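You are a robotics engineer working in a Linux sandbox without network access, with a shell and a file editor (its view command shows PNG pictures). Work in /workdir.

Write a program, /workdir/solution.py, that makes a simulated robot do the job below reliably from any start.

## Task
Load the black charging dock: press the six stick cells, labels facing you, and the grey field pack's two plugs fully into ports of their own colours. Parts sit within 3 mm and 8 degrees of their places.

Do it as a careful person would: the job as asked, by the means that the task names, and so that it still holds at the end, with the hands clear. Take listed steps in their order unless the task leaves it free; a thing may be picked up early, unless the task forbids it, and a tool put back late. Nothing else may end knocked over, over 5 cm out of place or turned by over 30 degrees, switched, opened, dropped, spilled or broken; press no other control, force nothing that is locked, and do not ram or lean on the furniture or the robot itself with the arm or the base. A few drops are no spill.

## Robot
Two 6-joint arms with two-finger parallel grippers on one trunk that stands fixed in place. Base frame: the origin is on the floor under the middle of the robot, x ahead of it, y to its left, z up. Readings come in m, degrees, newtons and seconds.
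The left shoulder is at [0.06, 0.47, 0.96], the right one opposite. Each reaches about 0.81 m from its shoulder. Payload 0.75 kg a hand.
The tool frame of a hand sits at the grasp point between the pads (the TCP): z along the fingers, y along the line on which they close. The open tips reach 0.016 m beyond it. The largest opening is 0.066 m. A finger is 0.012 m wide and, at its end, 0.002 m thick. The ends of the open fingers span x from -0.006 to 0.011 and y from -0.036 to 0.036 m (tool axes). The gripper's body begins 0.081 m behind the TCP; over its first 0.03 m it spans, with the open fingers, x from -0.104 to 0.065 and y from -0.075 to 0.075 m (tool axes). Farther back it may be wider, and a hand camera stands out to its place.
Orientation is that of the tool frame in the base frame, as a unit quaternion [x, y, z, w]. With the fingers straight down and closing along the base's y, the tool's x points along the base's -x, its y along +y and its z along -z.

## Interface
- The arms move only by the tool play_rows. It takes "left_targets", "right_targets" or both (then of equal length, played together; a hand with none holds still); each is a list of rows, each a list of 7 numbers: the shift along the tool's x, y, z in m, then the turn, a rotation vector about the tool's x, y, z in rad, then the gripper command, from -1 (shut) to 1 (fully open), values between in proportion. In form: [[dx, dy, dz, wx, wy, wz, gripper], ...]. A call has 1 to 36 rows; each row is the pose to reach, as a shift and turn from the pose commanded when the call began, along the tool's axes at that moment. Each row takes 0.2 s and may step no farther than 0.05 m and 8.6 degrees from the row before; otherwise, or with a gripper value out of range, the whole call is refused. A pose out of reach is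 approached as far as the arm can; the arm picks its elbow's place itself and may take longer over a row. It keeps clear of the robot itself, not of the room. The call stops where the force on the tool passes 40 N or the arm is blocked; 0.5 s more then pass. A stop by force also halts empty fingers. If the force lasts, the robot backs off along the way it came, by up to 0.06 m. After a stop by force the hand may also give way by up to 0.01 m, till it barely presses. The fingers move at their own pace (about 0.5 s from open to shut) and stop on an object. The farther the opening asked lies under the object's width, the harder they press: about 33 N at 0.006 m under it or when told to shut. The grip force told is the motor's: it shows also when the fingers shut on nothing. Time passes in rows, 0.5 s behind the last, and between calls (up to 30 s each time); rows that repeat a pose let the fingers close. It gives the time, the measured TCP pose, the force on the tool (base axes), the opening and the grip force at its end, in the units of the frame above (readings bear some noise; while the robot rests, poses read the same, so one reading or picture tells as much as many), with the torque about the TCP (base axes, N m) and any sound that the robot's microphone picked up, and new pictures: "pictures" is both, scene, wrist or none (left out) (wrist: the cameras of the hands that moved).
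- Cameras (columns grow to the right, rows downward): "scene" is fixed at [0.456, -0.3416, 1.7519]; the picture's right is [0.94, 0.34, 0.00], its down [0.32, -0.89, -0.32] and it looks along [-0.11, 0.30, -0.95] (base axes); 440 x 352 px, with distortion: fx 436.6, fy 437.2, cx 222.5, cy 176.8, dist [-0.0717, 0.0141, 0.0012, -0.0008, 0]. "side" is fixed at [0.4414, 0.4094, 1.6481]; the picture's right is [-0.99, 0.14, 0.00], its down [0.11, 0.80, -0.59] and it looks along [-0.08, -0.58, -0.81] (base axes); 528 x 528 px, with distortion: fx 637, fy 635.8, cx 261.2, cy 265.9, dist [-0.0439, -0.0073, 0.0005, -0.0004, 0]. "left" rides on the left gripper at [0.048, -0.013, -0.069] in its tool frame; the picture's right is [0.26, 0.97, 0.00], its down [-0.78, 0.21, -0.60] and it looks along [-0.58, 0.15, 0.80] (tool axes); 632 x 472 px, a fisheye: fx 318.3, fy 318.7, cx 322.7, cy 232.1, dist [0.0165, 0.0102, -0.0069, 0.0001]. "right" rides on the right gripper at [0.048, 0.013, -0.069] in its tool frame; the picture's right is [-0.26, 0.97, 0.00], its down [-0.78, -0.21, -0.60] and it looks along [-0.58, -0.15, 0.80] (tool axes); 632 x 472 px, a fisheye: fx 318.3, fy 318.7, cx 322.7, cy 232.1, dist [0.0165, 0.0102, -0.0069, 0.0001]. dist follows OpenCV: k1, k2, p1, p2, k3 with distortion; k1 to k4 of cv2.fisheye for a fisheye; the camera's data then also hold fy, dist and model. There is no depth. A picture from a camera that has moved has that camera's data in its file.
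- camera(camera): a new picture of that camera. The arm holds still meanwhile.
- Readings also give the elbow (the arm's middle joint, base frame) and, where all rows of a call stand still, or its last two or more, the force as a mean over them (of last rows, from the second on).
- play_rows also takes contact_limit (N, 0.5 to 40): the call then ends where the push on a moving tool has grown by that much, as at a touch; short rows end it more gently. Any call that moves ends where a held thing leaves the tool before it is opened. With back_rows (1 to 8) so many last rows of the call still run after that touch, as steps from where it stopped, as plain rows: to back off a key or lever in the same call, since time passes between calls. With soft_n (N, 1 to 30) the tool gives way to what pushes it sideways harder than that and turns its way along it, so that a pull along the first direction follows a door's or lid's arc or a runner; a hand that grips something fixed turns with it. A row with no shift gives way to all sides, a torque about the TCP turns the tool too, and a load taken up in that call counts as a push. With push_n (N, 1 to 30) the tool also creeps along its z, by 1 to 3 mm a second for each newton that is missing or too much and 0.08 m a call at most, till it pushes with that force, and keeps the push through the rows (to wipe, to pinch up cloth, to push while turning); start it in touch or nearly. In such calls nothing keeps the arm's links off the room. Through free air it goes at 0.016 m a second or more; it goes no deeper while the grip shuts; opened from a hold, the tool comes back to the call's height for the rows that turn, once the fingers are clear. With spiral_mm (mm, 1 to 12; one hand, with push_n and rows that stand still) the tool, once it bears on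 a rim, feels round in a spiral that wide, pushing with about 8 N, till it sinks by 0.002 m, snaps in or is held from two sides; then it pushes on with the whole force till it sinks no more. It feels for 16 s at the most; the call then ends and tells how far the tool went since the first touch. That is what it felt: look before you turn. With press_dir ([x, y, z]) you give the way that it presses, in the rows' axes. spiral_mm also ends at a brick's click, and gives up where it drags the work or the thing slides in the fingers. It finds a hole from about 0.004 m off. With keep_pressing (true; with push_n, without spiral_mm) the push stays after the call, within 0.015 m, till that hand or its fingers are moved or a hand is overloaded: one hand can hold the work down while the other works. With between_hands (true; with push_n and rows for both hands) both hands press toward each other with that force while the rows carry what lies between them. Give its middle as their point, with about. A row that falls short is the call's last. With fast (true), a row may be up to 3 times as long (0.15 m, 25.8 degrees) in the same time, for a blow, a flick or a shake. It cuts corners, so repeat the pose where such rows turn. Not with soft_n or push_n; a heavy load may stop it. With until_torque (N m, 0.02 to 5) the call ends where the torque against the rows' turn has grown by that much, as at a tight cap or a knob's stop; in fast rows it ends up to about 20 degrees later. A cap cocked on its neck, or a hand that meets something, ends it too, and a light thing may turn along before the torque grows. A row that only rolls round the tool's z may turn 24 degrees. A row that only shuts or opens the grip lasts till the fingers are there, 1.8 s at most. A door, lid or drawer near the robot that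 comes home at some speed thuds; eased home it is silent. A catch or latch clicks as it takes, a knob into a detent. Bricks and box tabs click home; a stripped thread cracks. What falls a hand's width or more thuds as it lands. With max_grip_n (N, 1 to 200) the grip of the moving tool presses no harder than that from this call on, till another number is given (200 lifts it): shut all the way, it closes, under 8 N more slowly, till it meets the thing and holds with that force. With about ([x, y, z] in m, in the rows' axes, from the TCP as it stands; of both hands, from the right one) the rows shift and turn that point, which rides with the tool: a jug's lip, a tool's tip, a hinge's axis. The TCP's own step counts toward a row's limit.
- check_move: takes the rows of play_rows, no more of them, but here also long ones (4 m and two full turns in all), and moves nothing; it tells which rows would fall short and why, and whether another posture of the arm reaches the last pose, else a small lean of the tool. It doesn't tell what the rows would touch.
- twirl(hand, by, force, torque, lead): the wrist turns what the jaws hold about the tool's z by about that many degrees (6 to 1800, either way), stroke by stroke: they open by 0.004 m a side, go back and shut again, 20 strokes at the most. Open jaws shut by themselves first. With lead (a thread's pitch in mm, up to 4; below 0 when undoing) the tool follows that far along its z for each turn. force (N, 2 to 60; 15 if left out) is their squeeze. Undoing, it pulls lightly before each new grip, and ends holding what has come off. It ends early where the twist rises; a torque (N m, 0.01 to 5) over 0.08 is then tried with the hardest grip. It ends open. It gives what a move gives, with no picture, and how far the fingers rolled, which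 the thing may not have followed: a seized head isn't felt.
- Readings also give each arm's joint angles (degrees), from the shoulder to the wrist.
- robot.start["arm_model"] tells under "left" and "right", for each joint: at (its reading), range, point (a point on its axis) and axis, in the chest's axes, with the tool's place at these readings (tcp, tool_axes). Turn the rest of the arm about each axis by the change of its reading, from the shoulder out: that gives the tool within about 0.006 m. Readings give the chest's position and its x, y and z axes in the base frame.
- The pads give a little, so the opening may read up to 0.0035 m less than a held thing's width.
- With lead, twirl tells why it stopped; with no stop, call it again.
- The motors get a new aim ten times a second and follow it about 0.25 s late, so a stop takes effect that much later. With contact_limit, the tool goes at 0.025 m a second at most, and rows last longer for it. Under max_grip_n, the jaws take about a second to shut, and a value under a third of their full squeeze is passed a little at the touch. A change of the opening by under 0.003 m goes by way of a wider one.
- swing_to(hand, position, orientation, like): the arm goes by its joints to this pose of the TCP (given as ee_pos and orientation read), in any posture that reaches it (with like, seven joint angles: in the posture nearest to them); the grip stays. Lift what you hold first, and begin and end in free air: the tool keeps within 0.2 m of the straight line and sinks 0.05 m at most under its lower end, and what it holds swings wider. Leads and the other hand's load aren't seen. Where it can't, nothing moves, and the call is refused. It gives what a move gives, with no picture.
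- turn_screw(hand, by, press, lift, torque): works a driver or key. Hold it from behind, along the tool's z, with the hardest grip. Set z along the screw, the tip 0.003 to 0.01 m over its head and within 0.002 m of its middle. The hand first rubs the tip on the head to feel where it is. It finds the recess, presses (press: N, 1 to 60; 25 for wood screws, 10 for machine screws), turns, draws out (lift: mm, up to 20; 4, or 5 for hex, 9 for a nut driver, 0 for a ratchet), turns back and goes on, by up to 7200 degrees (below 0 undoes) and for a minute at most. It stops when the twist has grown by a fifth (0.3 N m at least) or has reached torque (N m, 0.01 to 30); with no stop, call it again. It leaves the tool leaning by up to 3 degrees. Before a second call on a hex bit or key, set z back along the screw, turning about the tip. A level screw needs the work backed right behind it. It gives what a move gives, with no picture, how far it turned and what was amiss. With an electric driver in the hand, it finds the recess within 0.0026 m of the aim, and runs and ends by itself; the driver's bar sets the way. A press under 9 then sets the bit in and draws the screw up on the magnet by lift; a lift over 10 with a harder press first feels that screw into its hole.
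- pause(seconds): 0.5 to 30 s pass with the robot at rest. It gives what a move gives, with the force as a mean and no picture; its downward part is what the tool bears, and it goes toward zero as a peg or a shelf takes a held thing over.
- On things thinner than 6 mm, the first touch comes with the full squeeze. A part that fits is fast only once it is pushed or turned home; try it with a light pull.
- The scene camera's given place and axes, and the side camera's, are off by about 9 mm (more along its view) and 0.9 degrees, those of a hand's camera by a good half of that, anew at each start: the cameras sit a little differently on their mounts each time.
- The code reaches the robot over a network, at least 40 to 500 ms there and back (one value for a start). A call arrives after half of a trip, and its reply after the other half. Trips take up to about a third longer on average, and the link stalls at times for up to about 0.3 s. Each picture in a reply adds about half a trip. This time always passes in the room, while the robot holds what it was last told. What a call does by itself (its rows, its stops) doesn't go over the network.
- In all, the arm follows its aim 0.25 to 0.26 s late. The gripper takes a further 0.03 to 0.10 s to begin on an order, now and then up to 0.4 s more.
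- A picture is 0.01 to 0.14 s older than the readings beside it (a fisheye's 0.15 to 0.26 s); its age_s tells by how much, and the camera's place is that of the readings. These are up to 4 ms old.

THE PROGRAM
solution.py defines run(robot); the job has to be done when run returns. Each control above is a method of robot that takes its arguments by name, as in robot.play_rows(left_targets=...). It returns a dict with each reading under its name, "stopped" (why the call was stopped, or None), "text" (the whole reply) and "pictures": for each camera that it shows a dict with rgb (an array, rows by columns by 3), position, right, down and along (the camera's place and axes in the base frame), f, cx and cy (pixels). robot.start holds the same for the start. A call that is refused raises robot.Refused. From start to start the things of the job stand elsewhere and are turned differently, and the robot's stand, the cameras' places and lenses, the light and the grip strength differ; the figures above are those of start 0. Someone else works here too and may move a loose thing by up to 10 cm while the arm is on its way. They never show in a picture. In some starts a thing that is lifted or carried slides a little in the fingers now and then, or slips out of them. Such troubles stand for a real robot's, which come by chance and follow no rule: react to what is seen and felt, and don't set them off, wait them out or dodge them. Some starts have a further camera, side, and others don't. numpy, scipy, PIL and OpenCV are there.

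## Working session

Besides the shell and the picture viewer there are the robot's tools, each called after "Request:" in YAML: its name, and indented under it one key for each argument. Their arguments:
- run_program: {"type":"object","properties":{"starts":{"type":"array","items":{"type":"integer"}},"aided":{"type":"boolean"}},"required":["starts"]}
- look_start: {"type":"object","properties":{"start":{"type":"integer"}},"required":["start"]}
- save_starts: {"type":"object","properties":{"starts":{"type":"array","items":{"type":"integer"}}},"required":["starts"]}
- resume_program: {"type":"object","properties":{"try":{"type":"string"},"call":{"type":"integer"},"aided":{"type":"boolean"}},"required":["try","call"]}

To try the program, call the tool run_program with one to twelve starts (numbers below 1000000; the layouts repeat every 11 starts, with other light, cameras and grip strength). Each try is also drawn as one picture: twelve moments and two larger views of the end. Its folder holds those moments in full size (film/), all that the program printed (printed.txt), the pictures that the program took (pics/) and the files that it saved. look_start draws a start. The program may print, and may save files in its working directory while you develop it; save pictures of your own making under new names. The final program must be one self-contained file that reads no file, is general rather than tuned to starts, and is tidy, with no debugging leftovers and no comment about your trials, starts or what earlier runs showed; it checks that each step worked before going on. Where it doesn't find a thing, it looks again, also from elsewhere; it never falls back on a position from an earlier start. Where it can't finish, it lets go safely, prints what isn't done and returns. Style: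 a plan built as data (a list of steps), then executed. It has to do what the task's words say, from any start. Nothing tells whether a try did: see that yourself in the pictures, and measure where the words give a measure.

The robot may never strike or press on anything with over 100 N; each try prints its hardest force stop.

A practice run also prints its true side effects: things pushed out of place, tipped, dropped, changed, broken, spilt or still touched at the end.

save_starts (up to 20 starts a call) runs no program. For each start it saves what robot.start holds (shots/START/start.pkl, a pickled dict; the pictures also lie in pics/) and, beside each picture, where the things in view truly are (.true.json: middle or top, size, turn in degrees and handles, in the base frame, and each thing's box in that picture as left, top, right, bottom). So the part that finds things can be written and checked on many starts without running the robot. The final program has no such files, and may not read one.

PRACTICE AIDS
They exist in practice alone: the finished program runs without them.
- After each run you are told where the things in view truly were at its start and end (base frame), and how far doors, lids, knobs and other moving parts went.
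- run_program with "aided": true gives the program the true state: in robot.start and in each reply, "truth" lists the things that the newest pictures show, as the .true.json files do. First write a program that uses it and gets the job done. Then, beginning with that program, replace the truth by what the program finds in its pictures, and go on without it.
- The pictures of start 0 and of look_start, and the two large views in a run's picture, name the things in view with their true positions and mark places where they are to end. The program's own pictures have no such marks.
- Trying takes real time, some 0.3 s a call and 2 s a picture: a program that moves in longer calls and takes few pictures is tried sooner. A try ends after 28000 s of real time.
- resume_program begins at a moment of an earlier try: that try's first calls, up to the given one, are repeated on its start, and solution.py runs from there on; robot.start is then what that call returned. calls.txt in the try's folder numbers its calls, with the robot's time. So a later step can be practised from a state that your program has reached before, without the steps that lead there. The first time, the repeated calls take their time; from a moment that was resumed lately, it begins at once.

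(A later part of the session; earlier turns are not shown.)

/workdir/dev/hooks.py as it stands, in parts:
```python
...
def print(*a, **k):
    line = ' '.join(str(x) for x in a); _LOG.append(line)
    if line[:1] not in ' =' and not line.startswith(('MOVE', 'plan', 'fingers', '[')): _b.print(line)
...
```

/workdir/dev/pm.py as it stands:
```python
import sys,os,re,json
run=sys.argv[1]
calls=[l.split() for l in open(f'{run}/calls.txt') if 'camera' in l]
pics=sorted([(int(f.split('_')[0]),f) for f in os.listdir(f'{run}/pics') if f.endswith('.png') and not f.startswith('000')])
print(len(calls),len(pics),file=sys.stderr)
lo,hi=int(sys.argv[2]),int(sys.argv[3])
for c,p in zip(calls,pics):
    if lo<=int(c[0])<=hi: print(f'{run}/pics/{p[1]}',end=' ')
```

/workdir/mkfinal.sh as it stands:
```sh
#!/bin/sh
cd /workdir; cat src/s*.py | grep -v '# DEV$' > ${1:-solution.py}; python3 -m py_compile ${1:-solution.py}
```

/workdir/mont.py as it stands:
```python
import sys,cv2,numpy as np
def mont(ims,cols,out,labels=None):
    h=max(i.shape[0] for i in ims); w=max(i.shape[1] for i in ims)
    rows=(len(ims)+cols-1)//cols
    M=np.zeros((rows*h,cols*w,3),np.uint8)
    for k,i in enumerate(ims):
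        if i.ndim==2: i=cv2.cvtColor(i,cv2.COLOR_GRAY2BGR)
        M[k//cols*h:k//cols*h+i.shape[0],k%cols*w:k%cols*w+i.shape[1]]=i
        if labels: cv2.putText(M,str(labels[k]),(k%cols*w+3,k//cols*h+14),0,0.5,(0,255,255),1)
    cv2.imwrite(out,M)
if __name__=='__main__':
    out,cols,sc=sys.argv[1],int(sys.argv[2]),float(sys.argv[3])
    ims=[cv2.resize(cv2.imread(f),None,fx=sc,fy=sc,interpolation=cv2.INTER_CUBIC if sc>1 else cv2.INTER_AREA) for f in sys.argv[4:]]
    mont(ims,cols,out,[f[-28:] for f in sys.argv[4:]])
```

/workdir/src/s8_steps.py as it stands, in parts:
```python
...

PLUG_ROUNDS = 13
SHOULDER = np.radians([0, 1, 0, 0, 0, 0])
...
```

Request:
run_program:
  starts: [112,113,114,115,116,117]
  aided: false

```text
start 112: the program ran to its end; ended at 1538 s after 573 calls; force stops 0; side effects: none; picture: runs/026_start112/film.png
truly, at the start (base frame, m): stick cell middle [0.335, 0.006, 0.906], turned 90.0 degrees; stick cell middle [0.335, 0.07, 0.906], turned -90.0 degrees; stick cell middle [0.335, -0.026, 0.906], turned -90.0 degrees; stick cell middle [0.335, -0.09, 0.906], turned -90.0 degrees; stick cell middle [0.335, 0.038, 0.906], turned 0.0 degrees; stick cell middle [0.335, -0.058, 0.906], turned 0.0 degrees; field pack plug middle [0.216, 0.1, 0.862], turned 79.0 degrees; balance plug middle [0.377, 0.163, 0.879], turned -135.0 degrees; spinner middle [0.41, -0.295, 0.998], turned -90.0 degrees; cracked airscrew middle [0.41, -0.295, 0.971], turned -65.0 degrees; field pack lead middle [0.32, 0.135, 0.889]; balance lead middle [0.36, 0.172, 0.889]; field pack middle [0.466, 0.217, 0.882], turned -150.0 degrees; new airscrew middle [0.4, -0.43, 0.89], turned 0.0 degrees; brass wool ball middle [0.57,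 -0.29, 0.888], turned -90.0 degrees; speed controller board middle [0.59, -0.11, 0.882], turned -90.0 degrees
truly, at the end (base frame, m): stick cell middle [0.471, -0.052, 0.92], turned -90.0 degrees; stick cell middle [0.471, -0.005, 0.92], turned -90.0 degrees; stick cell middle [0.471, -0.076, 0.92], turned -91.0 degrees; stick cell middle [0.472, -0.028, 0.92], turned -90.0 degrees; stick cell middle [0.471, 0.044, 0.92], turned -89.0 degrees; stick cell middle [0.471, 0.019, 0.92], turned -90.0 degrees; field pack plug middle [0.471, 0.075, 0.909], turned -91.0 degrees; balance plug middle [0.472, 0.104, 0.897], turned -90.0 degrees; spinner middle [0.41, -0.295, 0.998], turned -90.0 degrees; cracked airscrew middle [0.41, -0.295, 0.971], turned -65.0 degrees; new airscrew middle [0.4, -0.43, 0.89], turned 0.0 degrees; scrap tray middle [0.405, -0.527, 0.88], turned -90.0 degrees; field pack middle [0.473, 0.209, 0.882], turned -141.0 degrees; flight battery middle [0.558, 0.479, 0.883], turned -91.0 degrees; white battery minus lead middle [0.559, 0.383, 0.872]; white battery plus lead middle [0.566, 0.383, 0.872]
truly, parts that move: pitch stick turns from 0 (shut) to 27 (open) degrees: -0 at the start, -0 to -0 on the way, -0 at the end
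All cells and plugs are docked.

start 113: the program ran to its end; ended at 3414 s after 954 calls; force stops 0; side effects: field pack tipped; picture: runs/026_start113/film.png
truly, at the start (base frame, m): stick cell middle [0.435, -0.144, 0.906], turned 90.0 degrees; stick cell middle [0.435, -0.08, 0.906], turned -90.0 degrees; stick cell middle [0.435, -0.176, 0.906], turned -90.0 degrees; stick cell middle [0.435, -0.24, 0.906], turned -90.0 degrees; stick cell middle [0.435, -0.112, 0.906], turned 0.0 degrees; stick cell middle [0.435, -0.208, 0.906], turned 0.0 degrees; field pack plug middle [0.474, 0.014, 0.882], turned -12.0 degrees; balance plug middle [0.476, 0.048, 0.879], turned -175.0 degrees; rear left propeller nut middle [0.398, 0.67, 0.908], turned -90.0 degrees; rear left propeller middle [0.41, 0.675, 0.901], turned -90.0 degrees; spinner middle [0.51, -0.445, 0.998], turned -90.0 degrees; plywood strip middle [0.552, 0.567, 0.877], turned -117.0 degrees; rear left motor middle [0.398, 0.67, 0.889], turned to -0.0 degrees (shut 0.0, open 360.0); cracked airscrew middle [0.51, -0.445, 0.971], turned -65.0 degrees; tape measure middle [0.604, 0.504, 0.881], turned -114.0 degrees; tape measure hook middle [0.617, 0.484, 0.881], slid to -0.0 (shut 0.0, open 0.05)
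truly, at the end (base frame, m): stick cell middle [0.572, -0.105, 0.92], turned -90.0 degrees; stick cell middle [0.571, -0.13, 0.92], turned -88.0 degrees; stick cell middle [0.571, -0.226, 0.92], turned -90.0 degrees; stick cell middle [0.571, -0.202, 0.92], turned -89.0 degrees; stick cell middle [0.571, -0.177, 0.92], turned -89.0 degrees; stick cell middle [0.572, -0.155, 0.92], turned -90.0 degrees; field pack plug middle [0.57, -0.076, 0.908], turned -89.0 degrees; balance plug middle [0.45, -0.132, 0.899], turned -44.0 degrees; spinner middle [0.51, -0.445, 0.998], turned -90.0 degrees; cracked airscrew middle [0.51, -0.445, 0.971], turned -65.0 degrees; rear left propeller middle [0.41, 0.675, 0.901], turned -90.0 degrees; rear left motor middle [0.398, 0.67, 0.889], turned to -0.0 degrees (shut 0.0, open 360.0); new airscrew middle [0.5, -0.58, 0.89], turned 0.0 degrees; plywood strip middle [0.552, 0.567, 0.877], turned -117.0 degrees; tape measure middle [0.604, 0.504, 0.881], turned -114.0 degrees; tape measure hook middle [0.617, 0.484, 0.881], slid to -0.0 (shut 0.0, open 0.05)
truly, parts that move: rear left motor turns from 0 (shut) to 360 (open) degrees: -0 at the start, -0 to -0 on the way, -0 at the end; tape measure hook slides from 0 (shut) to 50 (open) mm: -0 at the start, -0 to -0 on the way, -0 at the end; pitch stick turns from 0 (shut) to 27 (open) degrees: -0 at the start, -0 to -0 on the way, -0 at the end; roll gimbal turns from 0 (shut) to 25 (open) degrees: 0 at the start, 0 to 0 on the way, 0 at the end
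Not docked: white plug.

start 114: the program ran to its end; ended at 1518 s after 578 calls; force stops 0; side effects: none; picture: runs/026_start114/film.png
truly, at the start (base frame, m): stick cell middle [0.385, -0.044, 0.906], turned 90.0 degrees; stick cell middle [0.385, 0.02, 0.906], turned -90.0 degrees; stick cell middle [0.385, -0.076, 0.906], turned -90.0 degrees; stick cell middle [0.385, -0.14, 0.906], turned -90.0 degrees; stick cell middle [0.385, -0.012, 0.906], turned 0.0 degrees; stick cell middle [0.385, -0.108, 0.906], turned 0.0 degrees; field pack plug middle [0.425, 0.114, 0.883], turned -75.0 degrees; balance plug middle [0.423, 0.147, 0.879], turned -143.0 degrees; field pack lead middle [0.436, 0.116, 0.893]; balance lead middle [0.404, 0.169, 0.89]; spinner middle [0.46, -0.345, 0.998], turned -90.0 degrees; cracked airscrew middle [0.46, -0.345, 0.971], turned -65.0 degrees; field pack middle [0.515, 0.18, 0.882], turned -164.0 degrees; nut driver middle [0.605, -0.03, 0.877], turned 180.0 degrees; new airscrew middle [0.45, -0.48, 0.89], turned 0.0 degrees; flight battery middle [0.665, 0.041, 0.883], turned 91.0 degrees
truly, at the end (base frame, m): stick cell middle [0.521, -0.103, 0.921], turned -90.0 degrees; stick cell middle [0.522, -0.029, 0.92], turned -89.0 degrees; stick cell middle [0.521, -0.126, 0.92], turned -91.0 degrees; stick cell middle [0.522, -0.078, 0.92], turned -89.0 degrees; stick cell middle [0.522, -0.007, 0.92], turned -90.0 degrees; stick cell middle [0.521, -0.054, 0.92], turned -89.0 degrees; field pack plug middle [0.521, 0.024, 0.908], turned -90.0 degrees; balance plug middle [0.521, 0.054, 0.897], turned -89.0 degrees; spinner middle [0.46, -0.345, 0.998], turned -90.0 degrees; knurled thumb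 nut middle [0.46, -0.345, 0.984], turned -90.0 degrees; cracked airscrew middle [0.46, -0.345, 0.971], turned -65.0 degrees; new airscrew middle [0.45, -0.48, 0.89], turned 0.0 degrees; scrap tray middle [0.455, -0.577, 0.88], turned -90.0 degrees; flight battery middle [0.608, 0.429, 0.883], turned -91.0 degrees; tape measure hook middle [0.567, 0.584, 0.881], slid to -0.0 (shut 0.0, open 0.05); tape measure middle [0.554, 0.604, 0.881], turned -114.0 degrees
truly, parts that move: tape measure hook slides from 0 (shut) to 50 (open) mm: -0 at the start, -0 to -0 on the way, -0 at the end; pitch stick turns from 0 (shut) to 27 (open) degrees: -0 at the start, -0 to -0 on the way, -0 at the end
Setback: the red cell does not sit in slot 5.
Setback: the white plug is not seen in the hand.
Setback: the white plug is not seen in the hand.
All cells and plugs are docked.

start 115: the program ran to its end; ended at 3099 s after 903 calls; force stops 0; side effects: none; picture: runs/026_start115/film.png
truly, at the start (base frame, m): stick cell middle [0.335, -0.144, 0.906], turned 90.0 degrees; stick cell middle [0.335, -0.08, 0.906], turned -90.0 degrees; stick cell middle [0.335, -0.176, 0.906], turned -90.0 degrees; stick cell middle [0.335, -0.24, 0.906], turned -90.0 degrees; stick cell middle [0.335, -0.112, 0.906], turned 0.0 degrees; stick cell middle [0.335, -0.208, 0.906], turned 0.0 degrees; field pack plug middle [0.241, -0.051, 0.865], turned 141.0 degrees; balance plug middle [0.364, 0.06, 0.879], turned 96.0 degrees; rear left propeller nut middle [0.298, 0.67, 0.908], turned -90.0 degrees; rear left propeller middle [0.31, 0.675, 0.901], turned -90.0 degrees; cracked airscrew middle [0.41, -0.445, 0.971], turned -65.0 degrees; plywood strip middle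 [0.452, 0.567, 0.877], turned -117.0 degrees; rear left motor middle [0.298, 0.67, 0.889], turned to -0.0 degrees (shut 0.0, open 360.0); tape measure middle [0.504, 0.504, 0.881], turned -114.0 degrees; drone antenna middle [0.404, 0.741, 0.94], turned -135.0 degrees; tape measure hook middle [0.517, 0.484, 0.881], slid to -0.0 (shut 0.0, open 0.05)
truly, at the end (base frame, m): stick cell middle [0.471, -0.204, 0.921], turned -88.0 degrees; stick cell middle [0.471, -0.226, 0.92], turned -90.0 degrees; stick cell middle [0.471, -0.153, 0.92], turned -90.0 degrees; stick cell middle [0.471, -0.106, 0.92], turned -88.0 degrees; stick cell middle [0.472, -0.178, 0.92], turned -89.0 degrees; stick cell middle [0.472, -0.13, 0.92], turned -90.0 degrees; field pack plug middle [0.471, -0.076, 0.908], turned -89.0 degrees; balance plug middle [0.471, -0.046, 0.897], turned 90.0 degrees; spinner middle [0.41, -0.445, 0.998], turned -90.0 degrees; cracked airscrew middle [0.41, -0.445, 0.971], turned -65.0 degrees; new airscrew middle [0.4, -0.58, 0.89], turned 0.0 degrees; rear left propeller middle [0.31, 0.675, 0.901], turned -90.0 degrees; plywood strip middle [0.452, 0.567, 0.877], turned -117.0 degrees; tape measure middle [0.504, 0.504, 0.881], turned -114.0 degrees; rear left motor middle [0.298, 0.67, 0.889], turned to -0.0 degrees (shut 0.0, open 360.0); tape measure hook middle [0.517, 0.484, 0.881], slid to -0.0 (shut 0.0, open 0.05)
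truly, parts that move: rear left motor turns from 0 (shut) to 360 (open) degrees: -0 at the start, -0 to -0 on the way, -0 at the end; tape measure hook slides from 0 (shut) to 50 (open) mm: -0 at the start, -0 to -0 on the way, -0 at the end; pitch stick turns from 0 (shut) to 27 (open) degrees: -0 at the start, -0 to -0 on the way, -0 at the end; roll gimbal turns from 0 (shut) to 25 (open) degrees: 0 at the start, 0 to 0 on the way, 0 at the end; soldering station switch turns from -12 (shut) to 12 (open) degrees: -12 at the start, -12 to -12 on the way, -12 at the end
Setback: the yellow plug lies badly in the hand.
All cells and plugs are docked.

start 116: the program ran to its end; ended at 1329 s after 510 calls; force stops 0; side effects: none; picture: runs/026_start116/film.png
truly, at the start (base frame, m): stick cell middle [0.335, 0.106, 0.906], turned 90.0 degrees; stick cell middle [0.335, 0.17, 0.906], turned -90.0 degrees; stick cell middle [0.335, 0.074, 0.906], turned -90.0 degrees; stick cell middle [0.335, 0.01, 0.906], turned -90.0 degrees; stick cell middle [0.335, 0.138, 0.906], turned 0.0 degrees; stick cell middle [0.335, 0.042, 0.906], turned 0.0 degrees; field pack plug middle [0.373, 0.264, 0.882], turned 130.0 degrees; balance plug middle [0.306, 0.181, 0.879], turned -31.0 degrees; spinner middle [0.41, -0.195, 0.998], turned -90.0 degrees; cracked airscrew middle [0.41, -0.195, 0.971], turned -65.0 degrees; balance lead middle [0.335, 0.259, 0.894]; field pack lead middle [0.375, 0.262, 0.894]; field pack middle [0.465, 0.308, 0.882], turned 169.0 degrees; speed controller board middle [0.59, -0.01, 0.882], turned -90.0 degrees; nut driver middle [0.555, 0.12, 0.877], turned 180.0 degrees; new airscrew middle [0.4, -0.33, 0.89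], turned 0.0 degrees
truly, at the end (base frame, m): stick cell middle [0.471, 0.048, 0.92], turned -90.0 degrees; stick cell middle [0.471, 0.12, 0.92], turned -89.0 degrees; stick cell middle [0.471, 0.024, 0.92], turned -91.0 degrees; stick cell middle [0.471, 0.144, 0.92], turned -89.0 degrees; stick cell middle [0.471, 0.072, 0.92], turned -89.0 degrees; stick cell middle [0.471, 0.096, 0.92], turned -90.0 degrees; field pack plug middle [0.471, 0.174, 0.908], turned -90.0 degrees; balance plug middle [0.471, 0.204, 0.897], turned 90.0 degrees; new airscrew middle [0.4, -0.33, 0.89], turned 0.0 degrees; spinner middle [0.41, -0.195, 0.998], turned -90.0 degrees; scrap tray middle [0.405, -0.427, 0.88], turned -90.0 degrees; cracked airscrew middle [0.41, -0.195, 0.971], turned -65.0 degrees; balance lead middle [0.412, 0.228, 0.89]; field pack middle [0.471, 0.291, 0.882], turned -175.0 degrees; field pack lead middle [0.445, 0.224, 0.901]; white battery plug middle [0.557, 0.41, 0.872], turned 179.0 degrees
truly, parts that move: pitch stick turns from 0 (shut) to 27 (open) degrees: -0 at the start, -0 to -0 on the way, -0 at the end
All cells and plugs are docked.

start 117: the program ran to its end; ended at 1364 s after 501 calls; force stops 0; side effects: none; picture: runs/026_start117/film.png
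truly, at the start (base frame, m): stick cell middle [0.335, 0.006, 0.906], turned 90.0 degrees; stick cell middle [0.335, 0.07, 0.906], turned -90.0 degrees; stick cell middle [0.335, -0.026, 0.906], turned -90.0 degrees; stick cell middle [0.335, -0.09, 0.906], turned -90.0 degrees; stick cell middle [0.335, 0.038, 0.906], turned 0.0 degrees; stick cell middle [0.335, -0.058, 0.906], turned 0.0 degrees; field pack plug middle [0.374, 0.164, 0.882], turned 17.0 degrees; balance plug middle [0.293, 0.112, 0.88], turned -102.0 degrees; balance lead middle [0.324, 0.171, 0.887]; field pack lead middle [0.386, 0.179, 0.897]; spinner middle [0.41, -0.295, 0.998], turned -90.0 degrees; cracked airscrew middle [0.41, -0.295, 0.971], turned -65.0 degrees; field pack middle [0.465, 0.208, 0.882], turned 177.0 degrees; nut driver middle [0.555, 0.02, 0.877], turned 180.0 degrees; speed controller board middle [0.59, -0.11, 0.882], turned -90.0 degrees; flight battery middle [0.615, 0.091, 0.883], turned 91.0 degrees
truly, at the end (base frame, m): stick cell middle [0.472, -0.052, 0.92], turned -90.0 degrees; stick cell middle [0.471, -0.004, 0.92], turned -89.0 degrees; stick cell middle [0.471, -0.076, 0.92], turned -91.0 degrees; stick cell middle [0.471, -0.028, 0.92], turned -90.0 degrees; stick cell middle [0.472, 0.044, 0.92], turned -90.0 degrees; stick cell middle [0.473, 0.02, 0.92], turned -90.0 degrees; field pack plug middle [0.471, 0.074, 0.908], turned -88.0 degrees; balance plug middle [0.471, 0.104, 0.897], turned -90.0 degrees; spinner middle [0.41, -0.295, 0.998], turned -90.0 degrees; cracked airscrew middle [0.41, -0.295, 0.971], turned -65.0 degrees; new airscrew middle [0.4, -0.43, 0.89], turned 0.0 degrees; scrap tray middle [0.405, -0.527, 0.88], turned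 -90.0 degrees; flight battery middle [0.558, 0.479, 0.883], turned -91.0 degrees; white battery minus lead middle [0.559, 0.383, 0.872]; field pack middle [0.471, 0.193, 0.882], turned -170.0 degrees; white battery plus lead middle [0.566, 0.383, 0.872]
truly, parts that move: pitch stick turns from 0 (shut) to 27 (open) degrees: -0 at the start, -0 to -0 on the way, -0 at the end
All cells and plugs are docked.
```

```bash
cd /workdir; sed -i 's/^PLUG_ROUNDS = 13$/PLUG_ROUNDS = 24/' src/s8_steps.py; ./mkfinal.sh; diff old/final_026.py solution.py; python3 -c "import solution; print(solution.PLUG_ROUNDS, len(solution.PLAN))"; grep -ciE "DEV|truth|open\(|pickle" solution.py; cp solution.py old/final_027.py; python3 mont.py v/a.png 4 0.62 $(python3 dev/pm.py runs/026_start113 560 940 | tr ' ' '\n' | awk 'NR%7==0' | head -16)
```

```text
1777c1777
< PLUG_ROUNDS = 13
---
> PLUG_ROUNDS = 24
24 8
0
223 223
```

View /workdir/v/a.png

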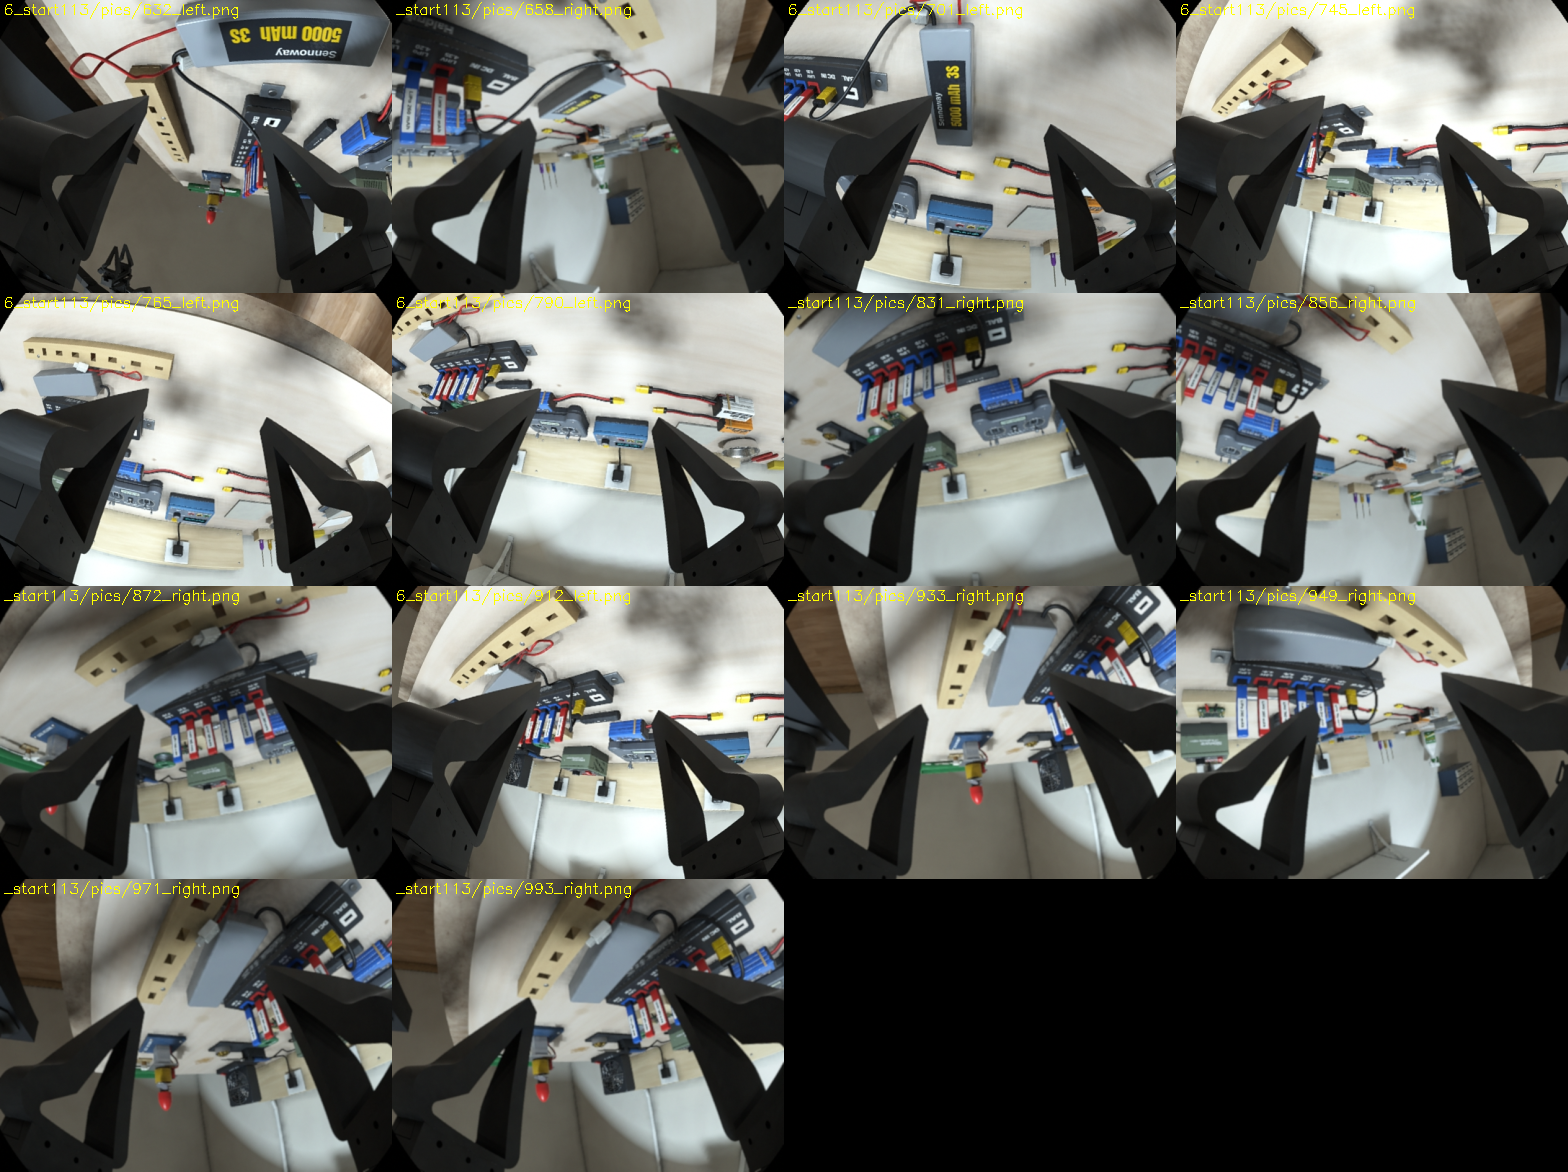

